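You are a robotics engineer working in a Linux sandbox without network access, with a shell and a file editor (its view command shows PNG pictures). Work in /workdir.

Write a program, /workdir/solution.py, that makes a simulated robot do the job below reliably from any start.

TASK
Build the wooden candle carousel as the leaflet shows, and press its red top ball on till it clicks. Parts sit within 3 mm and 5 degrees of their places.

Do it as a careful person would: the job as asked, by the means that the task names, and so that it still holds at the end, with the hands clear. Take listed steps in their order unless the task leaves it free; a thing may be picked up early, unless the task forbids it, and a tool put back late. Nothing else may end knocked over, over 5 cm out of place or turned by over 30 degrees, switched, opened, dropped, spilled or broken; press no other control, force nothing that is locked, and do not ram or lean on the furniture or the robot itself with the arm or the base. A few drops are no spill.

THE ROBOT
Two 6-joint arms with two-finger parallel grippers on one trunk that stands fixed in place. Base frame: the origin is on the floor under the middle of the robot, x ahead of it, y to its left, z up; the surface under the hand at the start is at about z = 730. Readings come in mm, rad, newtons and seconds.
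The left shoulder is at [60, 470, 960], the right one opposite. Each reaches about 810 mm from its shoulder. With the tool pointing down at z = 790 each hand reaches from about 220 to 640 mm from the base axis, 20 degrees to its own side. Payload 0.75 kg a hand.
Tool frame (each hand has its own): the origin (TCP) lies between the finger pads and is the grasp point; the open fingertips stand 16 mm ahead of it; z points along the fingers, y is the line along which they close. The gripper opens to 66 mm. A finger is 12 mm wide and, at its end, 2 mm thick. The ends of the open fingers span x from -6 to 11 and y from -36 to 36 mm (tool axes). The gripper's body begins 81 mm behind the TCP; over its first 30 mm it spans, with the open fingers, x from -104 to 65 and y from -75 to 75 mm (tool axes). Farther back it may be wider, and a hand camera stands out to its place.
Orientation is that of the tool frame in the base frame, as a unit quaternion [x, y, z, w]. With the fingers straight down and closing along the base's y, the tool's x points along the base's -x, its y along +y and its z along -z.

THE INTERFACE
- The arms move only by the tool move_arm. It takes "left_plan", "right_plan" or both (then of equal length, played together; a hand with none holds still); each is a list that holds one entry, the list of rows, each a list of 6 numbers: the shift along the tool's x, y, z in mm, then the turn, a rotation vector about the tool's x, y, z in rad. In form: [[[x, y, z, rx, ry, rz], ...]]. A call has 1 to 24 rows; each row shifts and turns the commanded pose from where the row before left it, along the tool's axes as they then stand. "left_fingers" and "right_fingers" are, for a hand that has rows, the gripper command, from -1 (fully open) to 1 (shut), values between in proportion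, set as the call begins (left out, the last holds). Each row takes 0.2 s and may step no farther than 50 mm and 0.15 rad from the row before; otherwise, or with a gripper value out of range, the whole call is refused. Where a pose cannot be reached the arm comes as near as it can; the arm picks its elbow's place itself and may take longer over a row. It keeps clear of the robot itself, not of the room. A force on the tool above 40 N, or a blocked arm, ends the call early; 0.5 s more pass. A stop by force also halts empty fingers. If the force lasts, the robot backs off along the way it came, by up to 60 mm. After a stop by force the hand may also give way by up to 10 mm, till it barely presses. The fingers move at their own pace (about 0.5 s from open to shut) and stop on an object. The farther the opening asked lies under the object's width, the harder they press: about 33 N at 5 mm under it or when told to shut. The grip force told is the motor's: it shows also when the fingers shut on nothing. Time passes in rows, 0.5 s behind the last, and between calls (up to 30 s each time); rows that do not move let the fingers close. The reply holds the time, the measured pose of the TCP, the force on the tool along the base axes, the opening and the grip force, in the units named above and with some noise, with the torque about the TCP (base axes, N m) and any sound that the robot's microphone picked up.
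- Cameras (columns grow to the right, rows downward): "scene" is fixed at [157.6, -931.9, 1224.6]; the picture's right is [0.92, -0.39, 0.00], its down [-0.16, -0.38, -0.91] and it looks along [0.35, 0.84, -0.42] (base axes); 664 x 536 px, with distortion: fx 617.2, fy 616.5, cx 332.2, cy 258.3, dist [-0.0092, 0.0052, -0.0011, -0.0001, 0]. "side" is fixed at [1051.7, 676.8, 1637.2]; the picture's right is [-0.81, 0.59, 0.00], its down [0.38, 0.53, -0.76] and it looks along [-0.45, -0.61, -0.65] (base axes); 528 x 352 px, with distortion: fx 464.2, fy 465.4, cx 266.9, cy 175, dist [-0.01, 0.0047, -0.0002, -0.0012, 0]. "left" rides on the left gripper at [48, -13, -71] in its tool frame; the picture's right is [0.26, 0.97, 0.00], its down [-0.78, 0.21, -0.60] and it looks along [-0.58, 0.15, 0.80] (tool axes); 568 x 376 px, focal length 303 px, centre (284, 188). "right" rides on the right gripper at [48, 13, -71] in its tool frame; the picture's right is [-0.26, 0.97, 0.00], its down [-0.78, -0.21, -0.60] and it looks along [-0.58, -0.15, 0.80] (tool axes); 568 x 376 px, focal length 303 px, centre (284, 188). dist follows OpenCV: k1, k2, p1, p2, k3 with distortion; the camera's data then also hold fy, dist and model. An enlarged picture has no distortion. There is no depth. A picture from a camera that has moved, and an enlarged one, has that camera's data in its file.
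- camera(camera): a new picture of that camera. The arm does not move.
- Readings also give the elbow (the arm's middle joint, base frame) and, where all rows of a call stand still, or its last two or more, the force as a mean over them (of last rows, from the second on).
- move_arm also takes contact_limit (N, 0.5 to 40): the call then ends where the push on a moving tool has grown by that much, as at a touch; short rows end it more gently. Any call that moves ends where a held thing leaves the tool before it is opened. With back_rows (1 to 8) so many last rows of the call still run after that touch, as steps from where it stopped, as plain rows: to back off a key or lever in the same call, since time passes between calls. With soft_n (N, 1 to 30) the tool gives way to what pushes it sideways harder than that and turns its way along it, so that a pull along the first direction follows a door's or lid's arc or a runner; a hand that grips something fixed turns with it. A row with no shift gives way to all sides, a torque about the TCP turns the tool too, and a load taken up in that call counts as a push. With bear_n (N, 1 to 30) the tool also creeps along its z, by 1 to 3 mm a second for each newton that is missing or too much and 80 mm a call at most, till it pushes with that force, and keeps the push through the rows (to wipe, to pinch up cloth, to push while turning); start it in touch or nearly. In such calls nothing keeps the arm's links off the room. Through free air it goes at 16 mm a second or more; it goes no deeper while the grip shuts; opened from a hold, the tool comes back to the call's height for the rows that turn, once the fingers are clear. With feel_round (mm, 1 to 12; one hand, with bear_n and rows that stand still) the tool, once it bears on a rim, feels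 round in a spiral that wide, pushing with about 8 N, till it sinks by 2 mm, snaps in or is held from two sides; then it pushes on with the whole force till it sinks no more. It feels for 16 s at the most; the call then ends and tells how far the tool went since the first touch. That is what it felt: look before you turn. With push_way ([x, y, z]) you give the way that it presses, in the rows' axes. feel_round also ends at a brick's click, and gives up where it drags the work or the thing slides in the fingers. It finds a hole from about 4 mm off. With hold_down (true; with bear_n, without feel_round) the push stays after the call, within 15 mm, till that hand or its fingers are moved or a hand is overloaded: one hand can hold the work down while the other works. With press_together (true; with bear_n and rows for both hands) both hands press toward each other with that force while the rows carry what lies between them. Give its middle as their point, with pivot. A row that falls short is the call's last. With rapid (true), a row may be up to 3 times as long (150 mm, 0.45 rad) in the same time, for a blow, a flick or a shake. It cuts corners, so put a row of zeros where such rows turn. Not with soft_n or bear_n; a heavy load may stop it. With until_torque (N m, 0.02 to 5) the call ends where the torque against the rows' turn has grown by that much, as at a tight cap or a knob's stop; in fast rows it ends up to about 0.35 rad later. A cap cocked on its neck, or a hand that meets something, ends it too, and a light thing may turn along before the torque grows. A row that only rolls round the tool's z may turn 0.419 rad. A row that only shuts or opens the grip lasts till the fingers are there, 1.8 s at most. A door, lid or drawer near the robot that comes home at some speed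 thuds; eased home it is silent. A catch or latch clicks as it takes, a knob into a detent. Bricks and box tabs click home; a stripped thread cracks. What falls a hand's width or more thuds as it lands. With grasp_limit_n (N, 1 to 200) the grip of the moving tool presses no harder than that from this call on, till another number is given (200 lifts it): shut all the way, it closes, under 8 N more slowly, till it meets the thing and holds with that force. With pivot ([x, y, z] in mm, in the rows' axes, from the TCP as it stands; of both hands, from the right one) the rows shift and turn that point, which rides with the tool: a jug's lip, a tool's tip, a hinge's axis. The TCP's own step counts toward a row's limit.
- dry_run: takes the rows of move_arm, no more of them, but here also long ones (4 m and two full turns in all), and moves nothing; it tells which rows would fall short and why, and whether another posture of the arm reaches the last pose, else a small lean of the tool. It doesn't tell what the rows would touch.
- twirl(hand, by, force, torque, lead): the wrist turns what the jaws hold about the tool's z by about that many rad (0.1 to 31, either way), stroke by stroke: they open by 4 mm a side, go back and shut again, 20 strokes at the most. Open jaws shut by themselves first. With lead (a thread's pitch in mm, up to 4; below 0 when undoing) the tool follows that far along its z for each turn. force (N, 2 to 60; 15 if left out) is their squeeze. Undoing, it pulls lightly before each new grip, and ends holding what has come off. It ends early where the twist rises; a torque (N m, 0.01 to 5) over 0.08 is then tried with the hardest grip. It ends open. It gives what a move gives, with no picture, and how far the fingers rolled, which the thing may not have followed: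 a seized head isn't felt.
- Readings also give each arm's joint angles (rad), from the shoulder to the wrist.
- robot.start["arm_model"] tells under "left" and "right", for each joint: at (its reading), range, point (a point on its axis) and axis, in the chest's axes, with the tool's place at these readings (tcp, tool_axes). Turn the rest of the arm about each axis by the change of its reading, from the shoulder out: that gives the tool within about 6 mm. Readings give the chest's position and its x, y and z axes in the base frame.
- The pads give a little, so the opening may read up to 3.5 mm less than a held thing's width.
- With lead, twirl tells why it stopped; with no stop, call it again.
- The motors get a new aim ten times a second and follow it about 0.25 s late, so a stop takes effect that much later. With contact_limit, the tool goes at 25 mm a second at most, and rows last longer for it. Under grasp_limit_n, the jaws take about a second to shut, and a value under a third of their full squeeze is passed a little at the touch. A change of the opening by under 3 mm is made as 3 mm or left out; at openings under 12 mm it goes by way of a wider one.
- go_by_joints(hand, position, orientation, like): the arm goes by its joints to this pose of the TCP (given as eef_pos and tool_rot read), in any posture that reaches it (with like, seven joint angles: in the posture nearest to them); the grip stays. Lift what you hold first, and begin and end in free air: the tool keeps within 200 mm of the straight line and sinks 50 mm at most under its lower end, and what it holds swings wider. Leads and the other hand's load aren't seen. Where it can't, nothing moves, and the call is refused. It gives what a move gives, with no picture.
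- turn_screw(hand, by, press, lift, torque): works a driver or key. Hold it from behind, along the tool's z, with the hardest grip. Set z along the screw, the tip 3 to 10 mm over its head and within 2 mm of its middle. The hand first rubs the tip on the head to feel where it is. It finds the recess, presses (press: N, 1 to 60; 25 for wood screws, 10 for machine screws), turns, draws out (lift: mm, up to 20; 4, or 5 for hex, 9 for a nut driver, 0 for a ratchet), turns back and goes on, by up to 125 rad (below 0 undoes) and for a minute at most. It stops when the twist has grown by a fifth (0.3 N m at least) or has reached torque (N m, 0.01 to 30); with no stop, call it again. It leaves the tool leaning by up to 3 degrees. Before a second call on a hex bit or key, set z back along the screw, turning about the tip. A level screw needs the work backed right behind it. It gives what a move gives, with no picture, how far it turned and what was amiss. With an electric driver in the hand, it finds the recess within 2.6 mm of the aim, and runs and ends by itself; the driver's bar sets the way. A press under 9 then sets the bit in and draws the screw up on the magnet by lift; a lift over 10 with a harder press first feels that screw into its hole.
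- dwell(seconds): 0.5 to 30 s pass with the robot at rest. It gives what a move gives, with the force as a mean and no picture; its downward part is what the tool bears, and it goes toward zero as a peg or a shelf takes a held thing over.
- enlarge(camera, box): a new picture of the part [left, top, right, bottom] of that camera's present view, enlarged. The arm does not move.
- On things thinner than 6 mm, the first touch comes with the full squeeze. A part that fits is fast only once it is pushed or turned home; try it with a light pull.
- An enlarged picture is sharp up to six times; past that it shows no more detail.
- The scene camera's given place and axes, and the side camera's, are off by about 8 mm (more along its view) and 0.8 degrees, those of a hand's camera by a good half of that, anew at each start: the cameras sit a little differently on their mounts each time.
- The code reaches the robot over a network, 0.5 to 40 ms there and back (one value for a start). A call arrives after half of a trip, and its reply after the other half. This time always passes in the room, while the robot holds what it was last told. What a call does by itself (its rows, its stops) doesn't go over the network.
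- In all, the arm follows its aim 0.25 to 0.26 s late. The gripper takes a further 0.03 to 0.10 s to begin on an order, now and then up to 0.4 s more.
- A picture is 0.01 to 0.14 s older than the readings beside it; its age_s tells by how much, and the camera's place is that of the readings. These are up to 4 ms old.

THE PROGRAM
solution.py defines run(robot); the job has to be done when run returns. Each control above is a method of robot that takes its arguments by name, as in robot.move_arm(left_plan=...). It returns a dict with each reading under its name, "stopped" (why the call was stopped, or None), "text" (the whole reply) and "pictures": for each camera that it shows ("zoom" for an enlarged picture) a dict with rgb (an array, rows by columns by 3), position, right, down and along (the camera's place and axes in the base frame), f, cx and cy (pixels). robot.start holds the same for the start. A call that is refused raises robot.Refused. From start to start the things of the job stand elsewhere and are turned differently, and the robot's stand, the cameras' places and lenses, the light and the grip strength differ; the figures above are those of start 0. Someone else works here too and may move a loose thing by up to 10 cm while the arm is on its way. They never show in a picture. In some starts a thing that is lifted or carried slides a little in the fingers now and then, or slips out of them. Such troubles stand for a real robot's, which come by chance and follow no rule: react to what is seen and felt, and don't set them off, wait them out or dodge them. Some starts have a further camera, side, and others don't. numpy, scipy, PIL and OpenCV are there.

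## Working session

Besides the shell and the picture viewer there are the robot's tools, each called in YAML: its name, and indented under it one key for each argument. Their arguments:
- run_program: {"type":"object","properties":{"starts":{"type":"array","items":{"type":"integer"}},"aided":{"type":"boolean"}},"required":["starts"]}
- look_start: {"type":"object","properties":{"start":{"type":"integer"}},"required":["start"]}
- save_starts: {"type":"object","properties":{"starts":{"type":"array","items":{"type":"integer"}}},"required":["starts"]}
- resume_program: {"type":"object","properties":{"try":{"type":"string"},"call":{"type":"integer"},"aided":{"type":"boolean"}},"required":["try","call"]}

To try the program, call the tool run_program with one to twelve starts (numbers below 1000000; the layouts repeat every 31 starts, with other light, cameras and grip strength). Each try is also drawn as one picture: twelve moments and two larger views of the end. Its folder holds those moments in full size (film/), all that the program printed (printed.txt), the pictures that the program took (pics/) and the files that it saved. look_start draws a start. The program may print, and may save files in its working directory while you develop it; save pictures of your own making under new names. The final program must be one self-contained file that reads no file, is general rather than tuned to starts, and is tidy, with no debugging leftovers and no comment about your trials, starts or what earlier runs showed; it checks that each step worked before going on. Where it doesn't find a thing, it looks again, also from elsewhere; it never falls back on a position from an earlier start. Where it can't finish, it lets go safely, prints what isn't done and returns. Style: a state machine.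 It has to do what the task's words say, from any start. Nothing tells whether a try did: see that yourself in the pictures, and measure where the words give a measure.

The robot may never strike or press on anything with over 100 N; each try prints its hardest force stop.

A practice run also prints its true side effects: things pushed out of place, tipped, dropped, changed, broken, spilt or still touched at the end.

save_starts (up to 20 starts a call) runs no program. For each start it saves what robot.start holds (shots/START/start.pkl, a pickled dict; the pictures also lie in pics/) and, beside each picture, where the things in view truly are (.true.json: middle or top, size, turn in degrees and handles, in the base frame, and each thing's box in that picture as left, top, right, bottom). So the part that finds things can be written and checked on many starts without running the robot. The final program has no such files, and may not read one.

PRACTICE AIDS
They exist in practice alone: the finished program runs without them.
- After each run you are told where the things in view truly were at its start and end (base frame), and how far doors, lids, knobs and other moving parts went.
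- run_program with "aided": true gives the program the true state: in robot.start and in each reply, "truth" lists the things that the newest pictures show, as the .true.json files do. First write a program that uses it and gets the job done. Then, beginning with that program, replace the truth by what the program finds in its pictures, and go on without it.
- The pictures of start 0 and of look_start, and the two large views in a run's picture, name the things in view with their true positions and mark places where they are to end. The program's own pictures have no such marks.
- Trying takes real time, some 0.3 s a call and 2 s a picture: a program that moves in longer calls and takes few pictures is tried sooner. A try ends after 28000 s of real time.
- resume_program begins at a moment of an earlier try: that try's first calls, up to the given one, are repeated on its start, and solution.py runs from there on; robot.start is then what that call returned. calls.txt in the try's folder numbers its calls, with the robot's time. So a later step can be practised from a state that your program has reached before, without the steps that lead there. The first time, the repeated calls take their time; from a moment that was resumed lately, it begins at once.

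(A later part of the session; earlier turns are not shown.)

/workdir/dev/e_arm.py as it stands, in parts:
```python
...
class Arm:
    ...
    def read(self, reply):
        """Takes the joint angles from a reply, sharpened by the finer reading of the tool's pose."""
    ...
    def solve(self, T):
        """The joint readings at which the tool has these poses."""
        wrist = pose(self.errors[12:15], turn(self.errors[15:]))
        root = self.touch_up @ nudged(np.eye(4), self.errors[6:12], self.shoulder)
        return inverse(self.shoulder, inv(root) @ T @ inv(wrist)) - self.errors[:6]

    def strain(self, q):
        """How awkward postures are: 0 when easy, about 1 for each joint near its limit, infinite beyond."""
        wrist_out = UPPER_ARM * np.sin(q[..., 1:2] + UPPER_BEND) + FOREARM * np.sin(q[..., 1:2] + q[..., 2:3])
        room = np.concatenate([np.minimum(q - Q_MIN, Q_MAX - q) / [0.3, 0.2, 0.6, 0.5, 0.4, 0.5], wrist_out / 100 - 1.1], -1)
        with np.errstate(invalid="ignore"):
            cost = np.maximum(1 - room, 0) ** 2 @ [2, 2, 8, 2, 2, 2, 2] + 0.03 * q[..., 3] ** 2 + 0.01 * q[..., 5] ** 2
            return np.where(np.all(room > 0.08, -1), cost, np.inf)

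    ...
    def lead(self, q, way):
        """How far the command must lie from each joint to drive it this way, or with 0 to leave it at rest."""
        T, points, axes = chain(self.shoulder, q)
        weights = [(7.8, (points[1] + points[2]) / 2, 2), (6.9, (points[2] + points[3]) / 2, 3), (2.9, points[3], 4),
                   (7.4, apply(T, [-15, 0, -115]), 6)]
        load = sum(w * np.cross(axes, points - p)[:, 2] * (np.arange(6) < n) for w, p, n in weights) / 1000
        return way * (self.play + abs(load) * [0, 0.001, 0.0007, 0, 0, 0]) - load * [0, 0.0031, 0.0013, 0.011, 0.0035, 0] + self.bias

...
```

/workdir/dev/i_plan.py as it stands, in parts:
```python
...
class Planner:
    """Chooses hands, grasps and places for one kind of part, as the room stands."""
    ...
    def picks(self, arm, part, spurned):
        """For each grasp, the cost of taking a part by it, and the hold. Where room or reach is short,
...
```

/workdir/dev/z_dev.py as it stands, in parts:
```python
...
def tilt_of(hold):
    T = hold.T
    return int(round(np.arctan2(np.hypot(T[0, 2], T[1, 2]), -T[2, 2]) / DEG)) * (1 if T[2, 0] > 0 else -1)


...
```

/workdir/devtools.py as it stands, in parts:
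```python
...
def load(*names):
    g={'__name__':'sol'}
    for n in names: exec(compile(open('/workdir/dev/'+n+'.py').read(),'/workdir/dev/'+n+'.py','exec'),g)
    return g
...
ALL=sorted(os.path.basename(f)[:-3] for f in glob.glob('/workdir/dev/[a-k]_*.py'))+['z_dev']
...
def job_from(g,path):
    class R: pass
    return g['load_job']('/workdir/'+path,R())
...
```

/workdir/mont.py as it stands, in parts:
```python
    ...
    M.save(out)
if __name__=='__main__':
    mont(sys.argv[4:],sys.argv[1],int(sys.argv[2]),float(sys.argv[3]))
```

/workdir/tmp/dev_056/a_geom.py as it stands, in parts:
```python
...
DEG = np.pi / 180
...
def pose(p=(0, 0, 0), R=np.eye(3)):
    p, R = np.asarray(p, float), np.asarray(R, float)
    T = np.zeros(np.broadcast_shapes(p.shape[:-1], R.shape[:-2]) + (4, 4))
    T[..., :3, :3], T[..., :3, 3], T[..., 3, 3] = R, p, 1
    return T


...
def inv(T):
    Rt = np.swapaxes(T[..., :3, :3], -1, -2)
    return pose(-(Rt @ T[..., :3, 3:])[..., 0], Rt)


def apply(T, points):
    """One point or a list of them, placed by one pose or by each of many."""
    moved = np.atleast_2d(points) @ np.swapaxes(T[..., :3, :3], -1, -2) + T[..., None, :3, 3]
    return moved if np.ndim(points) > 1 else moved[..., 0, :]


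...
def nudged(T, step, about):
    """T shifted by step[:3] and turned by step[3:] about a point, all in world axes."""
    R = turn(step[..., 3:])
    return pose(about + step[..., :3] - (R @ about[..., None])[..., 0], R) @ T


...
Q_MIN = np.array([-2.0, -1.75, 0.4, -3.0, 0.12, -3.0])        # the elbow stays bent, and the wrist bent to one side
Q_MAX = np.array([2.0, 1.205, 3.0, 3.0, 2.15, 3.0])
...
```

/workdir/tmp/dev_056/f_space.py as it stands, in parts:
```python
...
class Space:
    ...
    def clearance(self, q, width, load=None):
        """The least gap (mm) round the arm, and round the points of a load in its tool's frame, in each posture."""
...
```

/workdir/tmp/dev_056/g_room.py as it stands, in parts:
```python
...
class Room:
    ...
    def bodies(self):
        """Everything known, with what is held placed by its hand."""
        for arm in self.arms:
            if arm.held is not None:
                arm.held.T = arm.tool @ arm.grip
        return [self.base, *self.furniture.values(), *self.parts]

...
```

run_program:
  starts: [82,55,97,57,81,58,155,53,64,71,73,76]

```text
start 82: the program ran to its end; ended at 3087 s after 1912 calls; force stops 0; side effects: none; picture: runs/059_start82/film.png
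truly, at the start (base frame, mm): carousel base middle [485.0, -150.0, 744.0], turned -90.0 degrees; carousel turntable middle [662.0, -425.0, 820.0], turned -101.0 degrees; little fir tree middle [516.0, 56.0, 767.0], turned -91.0 degrees; turned post middle [420.0, -322.0, 811.0], turned -90.0 degrees; small red candle middle [355.0, -322.0, 773.0], turned -90.0 degrees; little fir tree middle [332.0, 50.0, 767.0], turned 153.0 degrees; turned post middle [420.0, -402.0, 811.0], turned -90.0 degrees; small red candle middle [355.0, -402.0, 773.0], turned -90.0 degrees; little fir tree middle [576.0, 28.0, 767.0], turned -91.0 degrees; turned post middle [420.0, -482.0, 811.0], turned -90.0 degrees; small red candle middle [355.0, -482.0, 773.0], turned -90.0 degrees; three-armed top frame middle [542.0, -350.0, 751.0], turned -90.0 degrees; vane hub middle [332.0, -8.0, 747.0], turned -102.0 degrees; wooden vane middle [310.0, 136.0, 738.0], turned -97.0 degrees; wooden vane middle [404.0, 161.0, 756.0], turned -91.0 degrees; wooden vane middle [450.0, 160.0, 756.0], turned -91.0 degrees
truly, at the end (base frame, mm): carousel base middle [485.0, -150.0, 744.0], turned -90.0 degrees; carousel turntable middle [485.0, -150.0, 838.0], turned 28.0 degrees; little fir tree middle [497.0, -173.0, 795.0], turned -3.0 degrees; turned post middle [456.0, -100.0, 820.0], turned 75.0 degrees; small red candle middle [522.0, -85.0, 781.0], turned 103.0 degrees; little fir tree middle [498.0, -128.0, 795.0], turned -62.0 degrees; turned post middle [456.0, -201.0, 820.0], turned -122.0 degrees; small red candle middle [410.0, -150.0, 781.0], turned 73.0 degrees; little fir tree middle [459.0, -149.0, 795.0], turned -122.0 degrees; turned post middle [543.0, -150.0, 820.0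], turned -91.0 degrees; small red candle middle [523.0, -215.0, 781.0], turned -115.0 degrees; three-armed top frame middle [500.0, -150.0, 888.0], turned -90.0 degrees; vane hub middle [485.0, -150.0, 911.0], turned 89.0 degrees; wooden vane middle [542.0, -119.0, 920.0], turned 29.0 degrees; wooden vane middle [541.0, -183.0, 920.0], turned -31.0 degrees; wooden vane middle [485.0, -215.0, 920.0], turned -91.0 degrees
The carousel is built, and its top ball has clicked on.

start 55: the program ran to its end; ended at 3814 s after 2316 calls; force stops 0; side effects: none; picture: runs/059_start55/film.png
truly, at the start (base frame, mm): carousel base middle [535.0, -150.0, 744.0], turned -90.0 degrees; carousel turntable middle [605.0, -477.0, 829.0], turned -90.0 degrees; little fir tree middle [356.0, 87.0, 759.0], turned -22.0 degrees; turned post middle [470.0, -322.0, 811.0], turned -90.0 degrees; small red candle middle [405.0, -322.0, 773.0], turned -90.0 degrees; little fir tree middle [560.0, 2.0, 767.0], turned -90.0 degrees; turned post middle [470.0, -402.0, 811.0], turned -90.0 degrees; small red candle middle [405.0, -402.0, 773.0], turned -90.0 degrees; little fir tree middle [662.0, 252.0, 759.0], turned -94.0 degrees; turned post middle [470.0, -482.0, 811.0], turned -90.0 degrees; small red candle middle [405.0, -482.0, 773.0], turned -90.0 degrees; three-armed top frame middle [592.0, -350.0, 751.0], turned -90.0 degrees; vane hub middle [372.0, 11.0, 747.0], turned -12.0 degrees; wooden vane middle [400.0, 160.0, 756.0], turned -90.0 degrees; wooden vane middle [446.0, 160.0, 756.0], turned -90.0 degrees; wooden vane middle [492.0, 160.0, 756.0], turned -90.0 degrees
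truly, at the end (base frame, mm): carousel base middle [536.0, -150.0, 744.0], turned -90.0 degrees; carousel turntable middle [536.0, -150.0, 838.0], turned 29.0 degrees; little fir tree middle [548.0, -173.0, 795.0], turned -1.0 degrees; turned post middle [507.0, -100.0, 820.0], turned 120.0 degrees; small red candle middle [574.0, -86.0, 781.0], turned 119.0 degrees; little fir tree middle [550.0, -128.0, 795.0], turned 100.0 degrees; turned post middle [507.0, -201.0, 820.0], turned -106.0 degrees; small red candle middle [461.0, -150.0, 781.0], turned 74.0 degrees; little fir tree middle [510.0, -149.0, 795.0], turned -154.0 degrees; turned post middle [594.0, -150.0, 820.0], turned -90.0 degrees; small red candle middle [574.0, -215.0, 781.0], turned -134.0 degrees; three-armed top frame middle [550.0, -151.0, 888.0], turned -90.0 degrees; vane hub middle [536.0, -150.0, 911.0], turned 143.0 degrees; wooden vane middle [477.0, -176.0, 919.0], turned -157.0 degrees; wooden vane middle [596.0, -125.0, 921.0], turned 23.0 degrees; wooden vane middle [588.0, -189.0, 918.0], turned -37.0 degrees
Stopped, as no way to take the vane. Not done: a vane, a ball, the ball's click

start 97: the program ran to its end; ended at 3260 s after 2025 calls; force stops 0; side effects: none; picture: runs/059_start97/film.png
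truly, at the start (base frame, mm): carousel base middle [485.0, -100.0, 744.0], turned -90.0 degrees; carousel turntable middle [672.0, -293.0, 820.0], turned 62.0 degrees; little fir tree middle [510.0, 107.0, 767.0], turned -90.0 degrees; turned post middle [420.0, -272.0, 811.0], turned -90.0 degrees; small red candle middle [355.0, -272.0, 773.0], turned -90.0 degrees; little fir tree middle [304.0, 201.0, 759.0], turned -35.0 degrees; turned post middle [420.0, -352.0, 811.0], turned -90.0 degrees; small red candle middle [355.0, -352.0, 773.0], turned -90.0 degrees; little fir tree middle [570.0, 80.0, 767.0], turned -90.0 degrees; turned post middle [420.0, -432.0, 811.0], turned -90.0 degrees; small red candle middle [355.0, -432.0, 773.0], turned -90.0 degrees; three-armed top frame middle [542.0, -300.0, 751.0], turned -90.0 degrees; vane hub middle [370.0, 80.0, 747.0], turned -90.0 degrees; wooden vane middle [350.0, 210.0, 756.0], turned -90.0 degrees; wooden vane middle [396.0, 210.0, 756.0], turned -90.0 degrees; wooden vane middle [442.0, 210.0, 756.0], turned -90.0 degrees
truly, at the end (base frame, mm): carousel base middle [486.0, -99.0, 744.0], turned -90.0 degrees; carousel turntable middle [486.0, -99.0, 838.0], turned 150.0 degrees; little fir tree middle [499.0, -77.0, 795.0], turned -177.0 degrees; turned post middle [457.0, -49.0, 820.0], turned 104.0 degrees; small red candle middle [524.0, -35.0, 781.0], turned 70.0 degrees; little fir tree middle [498.0, -122.0, 795.0], turned 3.0 degrees; turned post middle [456.0, -150.0, 820.0], turned -120.0 degrees; small red candle middle [411.0, -99.0, 781.0], turned 81.0 degrees; little fir tree middle [460.0, -99.0, 795.0], turned -136.0 degrees; turned post middle [544.0, -100.0, 820.0], turned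 -132.0 degrees; small red candle middle [523.0, -164.0, 781.0], turned -118.0 degrees; three-armed top frame middle [501.0, -99.0, 888.0], turned -91.0 degrees; vane hub middle [486.0, -100.0, 911.0], turned 91.0 degrees; wooden vane middle [541.0, -67.0, 920.0], turned 31.0 degrees; wooden vane middle [542.0, -131.0, 920.0], turned -29.0 degrees; wooden vane middle [485.0, -35.0, 920.0], turned 91.0 degrees
The carousel is built, and its top ball has clicked on.

start 57: the program ran to its end; ended at 3086 s after 1937 calls; force stops 0; side effects: none; picture: runs/059_start57/film.png
truly, at the start (base frame, mm): carousel base middle [485.0, -100.0, 744.0], turned -90.0 degrees; carousel turntable middle [555.0, -427.0, 829.0], turned -90.0 degrees; little fir tree middle [430.0, 297.0, 759.0], turned -106.0 degrees; turned post middle [420.0, -272.0, 811.0], turned -90.0 degrees; small red candle middle [355.0, -272.0, 773.0], turned -90.0 degrees; little fir tree middle [510.0, 52.0, 767.0], turned -90.0 degrees; turned post middle [420.0, -352.0, 811.0], turned -90.0 degrees; small red candle middle [355.0, -352.0, 773.0], turned -90.0 degrees; little fir tree middle [570.0, 80.0, 767.0], turned -90.0 degrees; turned post middle [420.0, -432.0, 811.0], turned -90.0 degrees; small red candle middle [355.0, -432.0, 773.0], turned -90.0 degrees; three-armed top frame middle [542.0, -300.0, 751.0], turned -90.0 degrees; vane hub middle [370.0, 80.0, 747.0], turned -90.0 degrees; wooden vane middle [335.0, 235.0, 756.0], turned -78.0 degrees; wooden vane middle [396.0, 210.0, 756.0], turned -90.0 degrees; wooden vane middle [442.0, 210.0, 756.0], turned -90.0 degrees
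truly, at the end (base frame, mm): carousel base middle [486.0, -100.0, 744.0], turned -90.0 degrees; carousel turntable middle [486.0, -100.0, 838.0], turned -88.0 degrees; little fir tree middle [499.0, -77.0, 795.0], turned -62.0 degrees; turned post middle [457.0, -50.0, 820.0], turned 90.0 degrees; small red candle middle [524.0, -35.0, 781.0], turned 71.0 degrees; little fir tree middle [500.0, -122.0, 795.0], turned 9.0 degrees; turned post middle [458.0, -150.0, 820.0], turned -100.0 degrees; small red candle middle [525.0, -165.0, 781.0], turned 176.0 degrees; little fir tree middle [460.0, -100.0, 795.0], turned -130.0 degrees; turned post middle [544.0, -100.0, 820.0], turned -119.0 degrees; small red candle middle [412.0, -100.0, 781.0], turned 99.0 degrees; three-armed top frame middle [501.0, -100.0, 888.0], turned -90.0 degrees; vane hub middle [486.0, -100.0, 911.0], turned -31.0 degrees; wooden vane middle [543.0, -68.0, 920.0], turned 29.0 degrees; wooden vane middle [430.0, -131.0, 920.0], turned -151.0 degrees; wooden vane middle [431.0, -66.0, 920.0], turned 149.0 degrees
The carousel is built, and its top ball has clicked on.

start 81: the program ran to its end; ended at 3474 s after 2145 calls; force stops 0; side effects: none; picture: runs/059_start81/film.png
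truly, at the start (base frame, mm): carousel base middle [535.0, -100.0, 744.0], turned -90.0 degrees; carousel turntable middle [605.0, -427.0, 829.0], turned -90.0 degrees; little fir tree middle [379.0, 210.0, 767.0], turned -72.0 degrees; turned post middle [470.0, -272.0, 811.0], turned -90.0 degrees; small red candle middle [405.0, -272.0, 773.0], turned -90.0 degrees; little fir tree middle [560.0, 52.0, 767.0], turned -90.0 degrees; turned post middle [470.0, -352.0, 811.0], turned -90.0 degrees; small red candle middle [405.0, -352.0, 773.0], turned -90.0 degrees; little fir tree middle [620.0, 80.0, 767.0], turned -90.0 degrees; turned post middle [470.0, -432.0, 811.0], turned -90.0 degrees; small red candle middle [405.0, -432.0, 773.0], turned -90.0 degrees; three-armed top frame middle [592.0, -300.0, 751.0], turned -90.0 degrees; vane hub middle [385.0, 71.0, 747.0], turned -155.0 degrees; wooden vane middle [384.0, 305.0, 738.0], turned -169.0 degrees; wooden vane middle [541.0, 306.0, 738.0], turned -14.0 degrees; wooden vane middle [492.0, 211.0, 756.0], turned -90.0 degrees
truly, at the end (base frame, mm): carousel base middle [535.0, -101.0, 744.0], turned -90.0 degrees; carousel turntable middle [535.0, -101.0, 838.0], turned 31.0 degrees; little fir tree middle [509.0, -101.0, 795.0], turned -153.0 degrees; turned post middle [506.0, -51.0, 820.0], turned 134.0 degrees; small red candle middle [573.0, -36.0, 781.0], turned 98.0 degrees; little fir tree middle [549.0, -123.0, 795.0], turned -14.0 degrees; turned post middle [506.0, -151.0, 820.0], turned -122.0 degrees; small red candle middle [460.0, -101.0, 781.0], turned 60.0 degrees; little fir tree middle [548.0, -79.0, 795.0], turned -178.0 degrees; turned post middle [593.0, -101.0, 820.0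], turned -107.0 degrees; small red candle middle [572.0, -166.0, 781.0], turned -141.0 degrees; three-armed top frame middle [550.0, -101.0, 888.0], turned -90.0 degrees; vane hub middle [535.0, -101.0, 911.0], turned 29.0 degrees; wooden vane middle [592.0, -70.0, 920.0], turned 29.0 degrees; wooden vane middle [537.0, -36.0, 920.0], turned 89.0 degrees; wooden vane middle [478.0, -132.0, 919.0], turned -151.0 degrees
The carousel is built, and its top ball has clicked on.

start 58: the program ran to its end; ended at 3252 s after 2077 calls; force stops 0; side effects: none; picture: runs/059_start58/film.png
truly, at the start (base frame, mm): carousel base middle [535.0, -50.0, 744.0], turned -90.0 degrees; carousel turntable middle [724.0, -349.0, 820.0], turned 30.0 degrees; little fir tree middle [564.0, 155.0, 767.0], turned -92.0 degrees; turned post middle [470.0, -222.0, 811.0], turned -90.0 degrees; small red candle middle [405.0, -222.0, 773.0], turned -90.0 degrees; little fir tree middle [562.0, 100.0, 767.0], turned -92.0 degrees; turned post middle [470.0, -302.0, 811.0], turned -90.0 degrees; small red candle middle [405.0, -302.0, 773.0], turned -90.0 degrees; little fir tree middle [623.0, 127.0, 767.0], turned -92.0 degrees; turned post middle [470.0, -382.0, 811.0], turned -90.0 degrees; small red candle middle [405.0, -382.0, 773.0], turned -90.0 degrees; three-armed top frame middle [592.0, -250.0, 751.0], turned -90.0 degrees; vane hub middle [375.0, 87.0, 747.0], turned -5.0 degrees; wooden vane middle [379.0, 214.0, 742.0], turned -57.0 degrees; wooden vane middle [453.0, 262.0, 756.0], turned -92.0 degrees; wooden vane middle [499.0, 261.0, 756.0], turned -92.0 degrees
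truly, at the end (base frame, mm): carousel base middle [538.0, -48.0, 744.0], turned -89.0 degrees; carousel turntable middle [538.0, -48.0, 838.0], turned -90.0 degrees; little fir tree middle [551.0, -25.0, 795.0], turned 106.0 degrees; turned post middle [508.0, 2.0, 820.0], turned 165.0 degrees; small red candle middle [574.0, 17.0, 781.0], turned 83.0 degrees; little fir tree middle [550.0, -71.0, 795.0], turned 75.0 degrees; turned post middle [509.0, -99.0, 820.0], turned -120.0 degrees; small red candle middle [463.0, -49.0, 781.0], turned 2.0 degrees; little fir tree middle [511.0, -48.0, 795.0], turned -104.0 degrees; turned post middle [596.0, -47.0, 820.0], turned -120.0 degrees; small red candle middle [576.0, -113.0, 781.0], turned -147.0 degrees; three-armed top frame middle [553.0, -47.0, 888.0], turned -89.0 degrees; vane hub middle [538.0, -48.0, 911.0], turned 150.0 degrees; wooden vane middle [481.0, -80.0, 920.0], turned -150.0 degrees; wooden vane middle [594.0, -81.0, 920.0], turned -30.0 degrees; wooden vane middle [594.0, -16.0, 920.0], turned 30.0 degrees
The carousel is built, and its top ball has clicked on.

start 155: the program did not end by itself; ended at 82 s after 77 calls; force stops 0; side effects: none; picture: runs/059_start155/film.png
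truly, at the start (base frame, mm): carousel base middle [535.0, -150.0, 744.0], turned -90.0 degrees; carousel turntable middle [607.0, -468.0, 829.0], turned -90.0 degrees; little fir tree middle [560.0, 57.0, 767.0], turned -90.0 degrees; turned post middle [471.0, -314.0, 811.0], turned -90.0 degrees; small red candle middle [406.0, -314.0, 773.0], turned -90.0 degrees; little fir tree middle [560.0, 2.0, 767.0], turned -90.0 degrees; turned post middle [471.0, -394.0, 811.0], turned -90.0 degrees; small red candle middle [406.0, -394.0, 773.0], turned -90.0 degrees; little fir tree middle [663.0, 241.0, 759.0], turned -114.0 degrees; turned post middle [472.0, -474.0, 811.0], turned -90.0 degrees; small red candle middle [407.0, -474.0, 773.0], turned -90.0 degrees; three-armed top frame middle [593.0, -341.0, 751.0], turned -90.0 degrees; vane hub middle [388.0, 18.0, 747.0], turned 85.0 degrees; wooden vane middle [354.0, 141.0, 738.0], turned -96.0 degrees; wooden vane middle [446.0, 160.0, 756.0], turned -90.0 degrees; wooden vane middle [492.0, 160.0, 756.0], turned -90.0 degrees
truly, at the end (base frame, mm): carousel base middle [535.0, -150.0, 744.0], turned -90.0 degrees; carousel turntable middle [607.0, -468.0, 829.0], turned -90.0 degrees; little fir tree middle [560.0, 57.0, 767.0], turned -90.0 degrees; turned post middle [471.0, -314.0, 811.0], turned -90.0 degrees; small red candle middle [406.0, -314.0, 773.0], turned -90.0 degrees; little fir tree middle [560.0, 2.0, 767.0], turned -90.0 degrees; turned post middle [471.0, -394.0, 811.0], turned -90.0 degrees; small red candle middle [406.0, -394.0, 773.0], turned -90.0 degrees; little fir tree middle [663.0, 241.0, 759.0], turned -114.0 degrees; turned post middle [472.0, -474.0, 811.0], turned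 -90.0 degrees; small red candle middle [407.0, -474.0, 773.0], turned -90.0 degrees; three-armed top frame middle [593.0, -341.0, 751.0], turned -90.0 degrees; vane hub middle [388.0, 18.0, 747.0], turned 85.0 degrees; wooden vane middle [354.0, 141.0, 738.0], turned -96.0 degrees; wooden vane middle [446.0, 160.0, 756.0], turned -90.0 degrees; wooden vane middle [492.0, 160.0, 756.0], turned -90.0 degrees

start 53: the simulator could not run this start; take another

start 64: the simulator could not run this start; take another

start 71: the program ran to its end; ended at 3858 s after 2497 calls; force stops 0; side effects: none; picture: runs/059_start71/film.png
truly, at the start (base frame, mm): carousel base middle [485.0, -100.0, 744.0], turned -90.0 degrees; carousel turntable middle [637.0, -430.0, 819.0], turned 165.0 degrees; little fir tree middle [348.0, 10.0, 759.0], turned -156.0 degrees; turned post middle [420.0, -272.0, 811.0], turned -90.0 degrees; small red candle middle [355.0, -272.0, 773.0], turned -90.0 degrees; little fir tree middle [510.0, 52.0, 767.0], turned -90.0 degrees; turned post middle [420.0, -352.0, 811.0], turned -90.0 degrees; small red candle middle [355.0, -352.0, 773.0], turned -90.0 degrees; little fir tree middle [570.0, 80.0, 767.0], turned -90.0 degrees; turned post middle [420.0, -432.0, 811.0], turned -90.0 degrees; small red candle middle [355.0, -432.0, 773.0], turned -90.0 degrees; three-armed top frame middle [542.0, -300.0, 751.0], turned -90.0 degrees; vane hub middle [370.0, 80.0, 747.0], turned -90.0 degrees; wooden vane middle [350.0, 210.0, 756.0], turned -90.0 degrees; wooden vane middle [396.0, 210.0, 756.0], turned -90.0 degrees; wooden vane middle [442.0, 210.0, 756.0], turned -90.0 degrees
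truly, at the end (base frame, mm): carousel base middle [487.0, -100.0, 744.0], turned -90.0 degrees; carousel turntable middle [487.0, -99.0, 838.0], turned 151.0 degrees; little fir tree middle [461.0, -99.0, 795.0], turned 109.0 degrees; turned post middle [458.0, -49.0, 820.0], turned 91.0 degrees; small red candle middle [525.0, -165.0, 781.0], turned 78.0 degrees; little fir tree middle [500.0, -122.0, 795.0], turned 0.0 degrees; turned post middle [458.0, -149.0, 820.0], turned -122.0 degrees; small red candle middle [412.0, -99.0, 781.0], turned 96.0 degrees; little fir tree middle [499.0, -77.0, 795.0], turned -164.0 degrees; turned post middle [545.0, -100.0, 820.0], turned -120.0 degrees; small red candle middle [525.0, -35.0, 781.0], turned -98.0 degrees; three-armed top frame middle [501.0, -99.0, 888.0], turned -90.0 degrees; vane hub middle [487.0, -99.0, 911.0], turned -154.0 degrees; wooden vane middle [433.0, -63.0, 920.0], turned 146.0 degrees; wooden vane middle [491.0, -35.0, 920.0], turned 86.0 degrees; wooden vane middle [545.0, -71.0, 920.0], turned 26.0 degrees
The carousel is built, and its top ball has clicked on.

start 73: the program ran to its end; ended at 2878 s after 1769 calls; force stops 0; side effects: none; picture: runs/059_start73/film.png
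truly, at the start (base frame, mm): carousel base middle [485.0, 0.0, 744.0], turned -90.0 degrees; carousel turntable middle [675.0, -281.0, 821.0], turned 93.0 degrees; little fir tree middle [304.0, 356.0, 759.0], turned -128.0 degrees; turned post middle [420.0, -172.0, 811.0], turned -90.0 degrees; small red candle middle [355.0, -172.0, 773.0], turned -90.0 degrees; little fir tree middle [304.0, 195.0, 759.0], turned 170.0 degrees; turned post middle [420.0, -252.0, 811.0], turned -90.0 degrees; small red candle middle [355.0, -252.0, 773.0], turned -90.0 degrees; little fir tree middle [614.0, 155.0, 767.0], turned -176.0 degrees; turned post middle [420.0, -332.0, 811.0], turned -90.0 degrees; small red candle middle [355.0, -332.0, 773.0], turned -90.0 degrees; three-armed top frame middle [542.0, -200.0, 751.0], turned -90.0 degrees; vane hub middle [325.0, 134.0, 747.0], turned -12.0 degrees; wooden vane middle [360.0, 309.0, 756.0], turned -91.0 degrees; wooden vane middle [406.0, 308.0, 756.0], turned -91.0 degrees; wooden vane middle [452.0, 308.0, 756.0], turned -91.0 degrees
truly, at the end (base frame, mm): carousel base middle [487.0, 0.0, 744.0], turned -90.0 degrees; carousel turntable middle [486.0, 0.0, 838.0], turned 151.0 degrees; little fir tree middle [499.0, 24.0, 795.0], turned 77.0 degrees; turned post middle [458.0, 51.0, 820.0], turned 149.0 degrees; small red candle middle [524.0, 65.0, 781.0], turned -146.0 degrees; little fir tree middle [500.0, -21.0, 795.0], turned -173.0 degrees; turned post middle [458.0, -50.0, 820.0], turned -122.0 degrees; small red candle middle [412.0, 0.0, 781.0], turned -6.0 degrees; little fir tree middle [460.0, 0.0, 795.0], turned -175.0 degrees; turned post middle [545.0, 1.0, 820.0], turned -122.0 degrees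; small red candle middle [525.0, -64.0, 781.0], turned -133.0 degrees; three-armed top frame middle [501.0, 1.0, 888.0], turned -90.0 degrees; vane hub middle [487.0, 1.0, 911.0], turned -150.0 degrees; wooden vane middle [431.0, -32.0, 920.0], turned -150.0 degrees; wooden vane middle [542.0, 33.0, 920.0], turned 30.0 degrees; wooden vane middle [543.0, -31.0, 920.0], turned -30.0 degrees
The carousel is built, and its top ball has clicked on.

start 76: the simulator could not run this start; take another
```

```bash
cd /workdir; cmp solution.py tmp/final_059.py; cat runs/059_start155/printed.txt; tail -3 runs/059_start155/calls.txt; cat /sys/fs/cgroup/memory.events 2>/dev/null; dmesg 2>/dev/null | grep -i "kill\|oom" | tail -5; free -m; pgrep -af python | head; awk '$1>1750 {printf "%s:%d:%s ", $1,$2,substr($4,1,1)}' runs/059_start55/calls.txt | grep -o "[0-9]*:[0-9]*:m" | tr '\n' ' ' | sed 's/:m//g' | fold -w 220
```

```text
75 74.7 s enlarge
76 80.8 s move_arm
77 81.8 s move_arm
               total        used        free      shared  buff/cache   available
Mem:            3984         320        3710          13         154        3663
Swap:              0           0           0
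1752:2841 1756:2846 1760:2857 1761:2860 1766:2867 1771:2876 1772:2877 1776:2883 1780:2889 1783:2901 1784:2902 1797:2912 1798:2914 1803:2921 1807:2926 1812:2933 1817:2943 1818:2946 1819:2951 1820:2953 1825:2960 1830:2966 
1835:2975 1836:2980 1841:2992 1844:3005 1845:3006 1858:3014 1863:3023 1868:3031 1873:3038 1878:3047 1879:3053 1880:3054 1885:3060 1890:3067 1895:3076 1896:3078 1900:3086 1903:3099 1904:3100 1917:3109 1922:3118 1926:3123 
1930:3134 1931:3138 1935:3146 1936:3150 1941:3159 1945:3165 1949:3173 1950:3176 1955:3187 1956:3190 1959:3202 1960:3203 1973:3212 1978:3222 1979:3227 1984:3233 1989:3239 1993:3248 1994:3250 1995:3255 2000:3261 2005:3270 
2006:3273 2010:3278 2015:3286 2018:3303 2019:3304 2032:3312 2037:3322 2038:3324 2042:3330 2047:3336 2052:3345 2053:3350 2054:3353 2059:3362 2060:3366 2064:3371 2069:3380 2070:3384 2074:3393 2077:3404 2078:3405 2091:3414 
2092:3416 2097:3423 2101:3430 2106:3440 2110:3447 2111:3452 2116:3459 2121:3469 2122:3470 2126:3477 2131:3485 2134:3497 2135:3498 2148:3507 2149:3510 2154:3520 2155:3525 2159:3531 2164:3540 2165:3545 2166:3547 2170:3556 
2171:3559 2172:3564 2173:3566 2178:3573 2183:3580 2188:3590 2189:3591 2193:3597 2196:3609 2197:3610 2210:3620 2215:3629 2216:3634 2217:3635 2222:3645 2226:3653 2227:3654 2231:3662 2232:3665 2237:3675 2238:3676 2243:3681 
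2248:3688 2253:3697 2256:3708 2257:3709 2270:3716 2275:3726 2276:3727 2280:3733 2285:3742 2286:3748 2287:3750 2291:3758 2292:3761 2293:3766 2298:3774 2303:3783 2308:3792 2313:3802 2314:3803 2315:3813 2316:3814 
```

View /workdir/runs/059_start55/film.png

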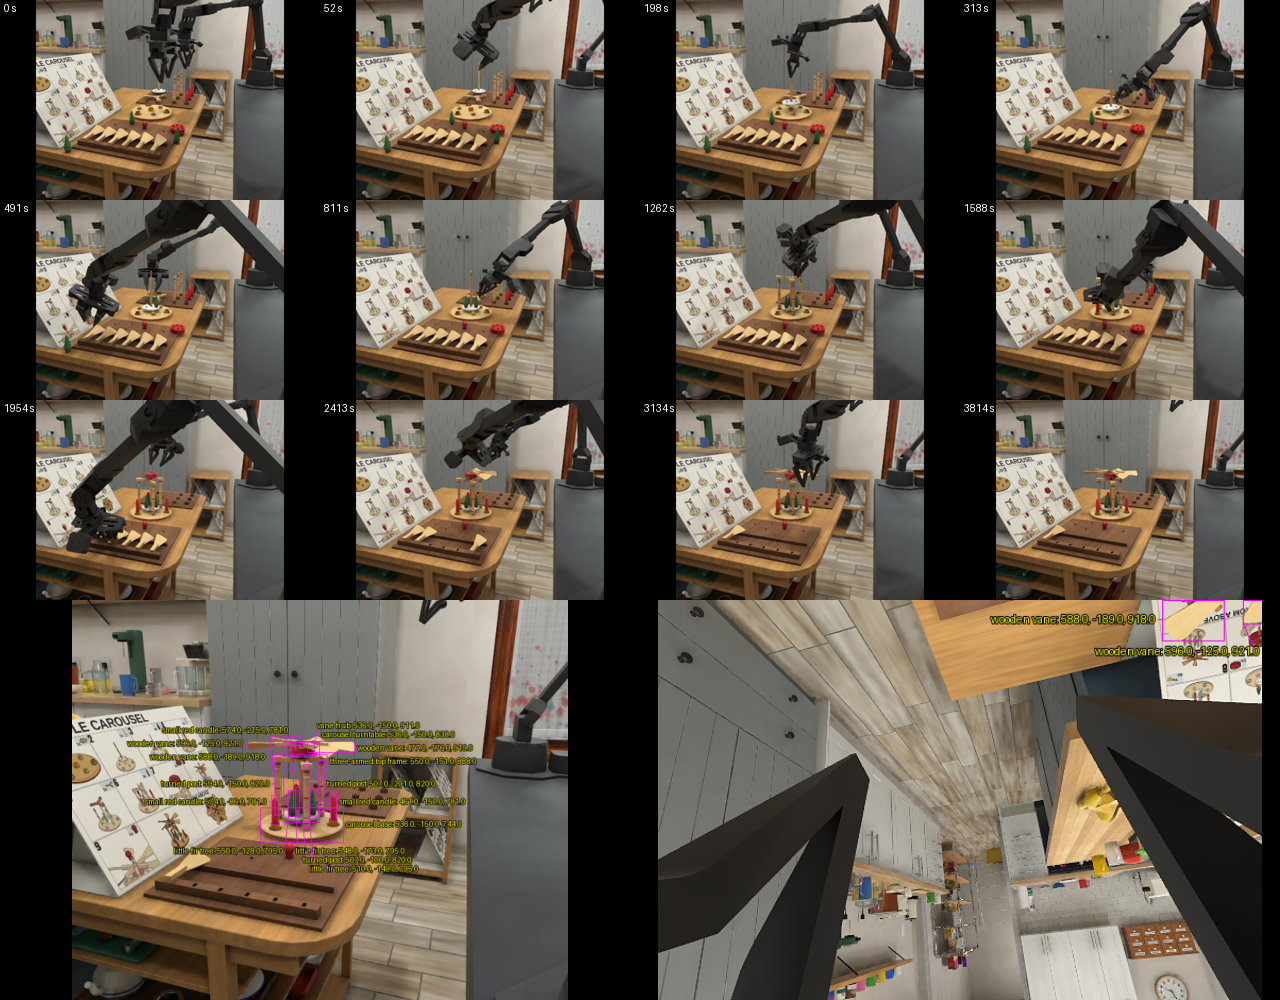

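```bash
cd /workdir && grep -n "Q_MIN\s*[,=]\|Q_MAX\s*=" dev/a_geom.py; ./py -c "
import pickle
s=pickle.load(open('shots/1000/start.pkl','rb'))
m=s['arm_model']['left']; js=m['joints'] if isinstance(m,dict) and 'joints' in m else m
print([j.get('range') for j in js] if isinstance(js,list) else {k:str(v)[:300] for k,v in js.items()})"
cat > tmp/p16.py <<'E'
import sys; sys.path.insert(0,'/workdir')
from devtools import *
g=load(*ALL); globals().update({k:g[k] for k in ('inv','apply','pose','Q_MIN','Q_MAX','tilt_of','Planner','Z')})
job=job_from(g,sorted(glob.glob('runs/049_start24/ck11*_fetch.pkl'))[0]); room=job.room
far=max((p for p in room.parts if p.name=='vane' and not p.place),key=lambda p:p.p[0])
room.parts=[p for p in room.parts if p.name!='vane' or p is far]
def frame(r):
    p=r.base.p; return r.base.T@pose(-np.array([round((p[0]-35)/50)*50+35,round(p[1]/50)*50,730.]))
F=frame(room); T0=[(b,b.T.copy()) for b in room.bodies()]; arm=room.arms[0]; arm.touch_up=np.eye(4)
P=Planner(room,'vane'); cal=[]
for d in sorted(glob.glob('runs/03[478]*')+glob.glob('runs/04[479]*')):
    fs=sorted(glob.glob(d+'/ck1[1-9]*_fetch.pkl'))
    if fs: r=job_from(g,fs[-1]).room; cal.append((d,frame(r),r.arms[0].errors))
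def put(Fr,e):
    for b,T in T0: b.T=Fr@inv(F)@T
    arm.errors=e
if __name__=='__main__':
  for d,Fr,e in cal:
    put(Fr,e); r=sorted(P.picks(arm,far,[]),key=lambda x:x[0])
    q=arm.solve(far.T@P.grasps.T); m=np.minimum(q-Q_MIN,Q_MAX-q)/[0.3,0.2,0.6,0.5,0.4,0.5]
    print(d[5:],len(r),e[1:3].round(3),[('%.1f'%c,tilt_of(h),int(round(apply(h.T,h.pad)[0])),arm.solve(h.tool).round(3)[[1,2,4]].tolist()) for c,h in r[:2]],flush=True)
E
timeout 100 ./py tmp/p16.py
```

```text
116:Q_MIN = np.array([-2.0, -1.75, 0.4, -3.0, 0.12, -3.0])        # the elbow stays bent, and the wrist bent to one side
117:Q_MAX = np.array([2.0, 1.205, 3.0, 3.0, 2.15, 3.0])
{'at': '[0.67474, -0.00855, 0.00017, 1.54619, 0.00157, 1.6153, 0.67317]', 'range': '[[-3.05433, 3.05433], [-1.81514, 1.22173], [0.0, 0.0], [0.03491, 3.10669], [-3.05433, 3.05433], [-1.8326, 2.19911], [-3.05433, 3.05433]]', 'point': '[[60.0, 470.0, -48.1], [60.0, 470.0, 0.0], [60.0, 470.0, 0.0], [104.5, 434.4, 300.5], [260.6, 309.6, 307.1], [338.6, 247.1, 310.5], [337.6, 247.7, 205.7]]', 'axis': '[[0.0, 0.0, -1.0], [0.6246, 0.7809, 0.0], [0.0, 0.0, 0.0], [0.6246, 0.7809, 0.0], [-0.7805, 0.6243, -0.0332], [0.6247, 0.7809, -0.0016], [0.0098, -0.0058, 0.9999]]', 'slides': '[False, False, False, False, False, False, False]', 'tcp': '[336.7, 248.3, 110.7]', 'tool_axes': '[[-1.0, 0.0007, 0.009], [0.0007, 1.0, 0.0058], [-0.009, 0.0058, -0.9999]]'}
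034_start36 2 [ 0.01 -0.01] [('22.8', 38, 3, [1.188, 0.673, 1.204]), ('23.0', -38, 3, [1.188, 0.661, 1.211])]
034_start50 8 [ 0.01 -0.  ] [('9.3', -38, 3, [1.188, 0.663, 1.206]), ('21.8', 38, 3, [1.168, 0.718, 1.167])]
037_start32 0 [0.01 0.01] []
037_start40 0 [0.01 0.  ] []
037_start44 0 [-0.  0.] []
037_start45 28 [ 0.01 -0.  ] [('8.2', 38, 3, [1.165, 0.718, 1.159]), ('8.5', 30, 3, [1.17, 0.654, 1.192])]
038_start10 5 [ 0.01 -0.  ] [('22.0', 38, 3, [1.173, 0.706, 1.147]), ('22.2', 30, 3, [1.176, 0.646, 1.176])]
038_start16 8 [-0. -0.] [('21.9', 38, 3, [1.169, 0.713, 1.152]), ('22.0', 30, 3, [1.171, 0.654, 1.179])]
038_start6 0 [0.02 0.  ] []
044_start1 7 [0. 0.] [('22.0', 38, 3, [1.174, 0.708, 1.193]), ('22.1', -38, 3, [1.171, 0.701, 1.196])]
044_start13 0 [ 0. -0.] []
044_start69 0 [ 0.01 -0.01] []
047_start42 7 [-0.    0.01] [('22.0', -38, 3, [1.169, 0.703, 1.181]), ('22.0', 38, 3, [1.173, 0.706, 1.183])]
047_start48 6 [0.01 0.  ] [('21.9', -38, 3, [1.166, 0.708, 1.188]), ('22.4', -30, 3, [1.174, 0.638, 1.221])]
047_start62 3 [-0.01 -0.  ] [('22.3', 38, 3, [1.18, 0.694, 1.164]), ('22.5', 30, 3, [1.182, 0.635, 1.191])]
047_start66 0 [-0.    0.01] []
049_start22 5 [-0.01  0.01] [('22.3', -38, 3, [1.175, 0.692, 1.186]), ('22.5', 38, 3, [1.184, 0.686, 1.194])]
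049_start23 0 [-0. -0.] []
049_start24 0 [-0.01  0.  ] []
049_start25 15 [-0.  0.] [('8.8', 38, 3, [1.18, 0.688, 1.189]), ('9.2', -38, 3, [1.185, 0.667, 1.203])]
049_start26 0 [-0.    0.01] []
049_start27 0 [-0. -0.] []
```

```bash
cd /workdir && cat > tmp/p17.py <<'E'
__name__='x'; exec(open('/workdir/tmp/p16.py').read())
G=P.grasps; DEG=g['DEG']; nudged=g['nudged']
sq=G.T; pads=(sq@pose(G.pad))[:,:3,3]
q=np.array([-0.4,1.2,0.67,0,1.2,0]); print('lead',arm.lead(q,1)[1],arm.lead(q,0)[1],arm.lead(q,-1)[1])
for d,Fr,e in cal:
    put(Fr,e); out=[]
    for lean in (0,1.3,2.8):
        best=(9,)
        for s in ((1,) if lean==0 else (-1,1)):
            sp=g['Space'](room,arm,[] if lean else [far],False)
            tools=far.T@nudged(sq,np.r_[0,0,0,s*lean*DEG,0,0],pads)
            ways=[tools@pose(-b*Z) for b in (0,15,42)]+[g['shifted'](tools,h*Z) for h in (12,30)]
            q=arm.solve(np.array(ways)); q2=q.copy(); q2[...,1]=np.minimum(q2[...,1],1.1)
            ok=np.flatnonzero(np.isfinite(arm.strain(q2).max(0))&(q[...,1].max(0)<1.25))
            for i in ok[np.argsort(q[:,ok,1].max(0))]:
                gap=(sp.clearance(q[:,i],G.width[i]+12)-[0,.5,3,0,1]).min()
                if gap>1.2:
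                    best=min(best,(round(q[:,i,1].max(),3),tilt_of(g['Hold'](arm,far,i,0)),int(round(pads[i,0])),round(gap,1))); break
        out.append(' '.join(map(str,best)))
    print(d[5:],' | '.join(out),flush=True)
E
timeout 100 ./py tmp/p17.py; cat runs/0[34]*/moves.txt | awk '{if ($23>1.185) print $1,$2,"goal",$11,"cmd",$17,"q",$23}' | sort -k8 -n -r | awk '{printf "%s %s goal %.3f cmd %.3f q %.3f\n",$1,$2,$4,$6,$8}' | head -14
```

```text
lead -0.0066541695952449 -0.029517525139728138 -0.05238088068421137
034_start36 9 | 1.22 38 3 2.9 | 1.188 38 3 2.6
034_start50 1.217 -38 3 2.7 | 1.188 -38 3 2.9 | 1.159 -38 3 2.6
037_start32 9 | 1.233 38 3 2.9 | 1.2 38 3 2.6
037_start40 9 | 9 | 9
037_start44 9 | 1.241 38 3 2.9 | 1.207 38 3 2.6
037_start45 1.19 38 3 2.7 | 1.165 38 3 2.9 | 1.138 30 3 3.0
038_start10 1.232 38 3 2.7 | 1.203 38 3 2.9 | 1.173 38 3 2.6
038_start16 1.227 38 3 2.7 | 1.198 38 3 2.9 | 1.169 38 3 2.6
038_start6 9 | 1.236 -38 3 2.9 | 1.201 -38 3 2.6
044_start1 1.231 -38 3 2.7 | 1.201 -38 3 2.9 | 1.171 -38 3 2.6
044_start13 9 | 9 | 9
044_start69 9 | 9 | 1.221 -38 3 2.6
047_start42 1.228 -38 3 2.7 | 1.198 -38 3 2.9 | 1.169 -38 3 2.6
047_start48 1.226 -38 3 2.7 | 1.196 -38 3 2.9 | 1.166 -38 3 2.6
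047_start62 1.241 38 3 2.7 | 1.211 38 3 2.9 | 1.18 38 3 2.6
047_start66 9 | 9 | 1.241 -38 3 2.6
049_start22 1.235 -38 3 2.7 | 1.205 -38 3 2.9 | 1.175 -38 3 2.6
049_start23 9 | 9 | 9
049_start24 9 | 9 | 1.216 -38 3 2.6
049_start25 1.207 38 3 2.7 | 1.18 38 3 2.9 | 1.153 38 3 2.6
049_start26 9 | 1.246 38 3 2.9 | 1.212 38 3 2.6
049_start27 9 | 1.24 -38 3 2.9 | 1.204 -38 3 2.6
0 1 goal 1.214 cmd 1.184 q 1.214
0 1 goal 1.209 cmd 1.180 q 1.214
0 1 goal 1.207 cmd 1.199 q 1.209
0 0 goal 1.204 cmd 1.171 q 1.204
0 0 goal 1.201 cmd 1.193 q 1.204
0 0 goal 1.204 cmd 1.171 q 1.204
0 0 goal 1.204 cmd 1.172 q 1.203
1 0 goal 1.205 cmd 1.198 q 1.202
0 1 goal 1.204 cmd 1.153 q 1.202
0 1 goal 1.201 cmd 1.170 q 1.201
0 0 goal 1.199 cmd 1.143 q 1.201
0 1 goal 1.198 cmd 1.168 q 1.201
0 1 goal 1.201 cmd 1.171 q 1.200
1 0 goal 1.200 cmd 1.193 q 1.200
```

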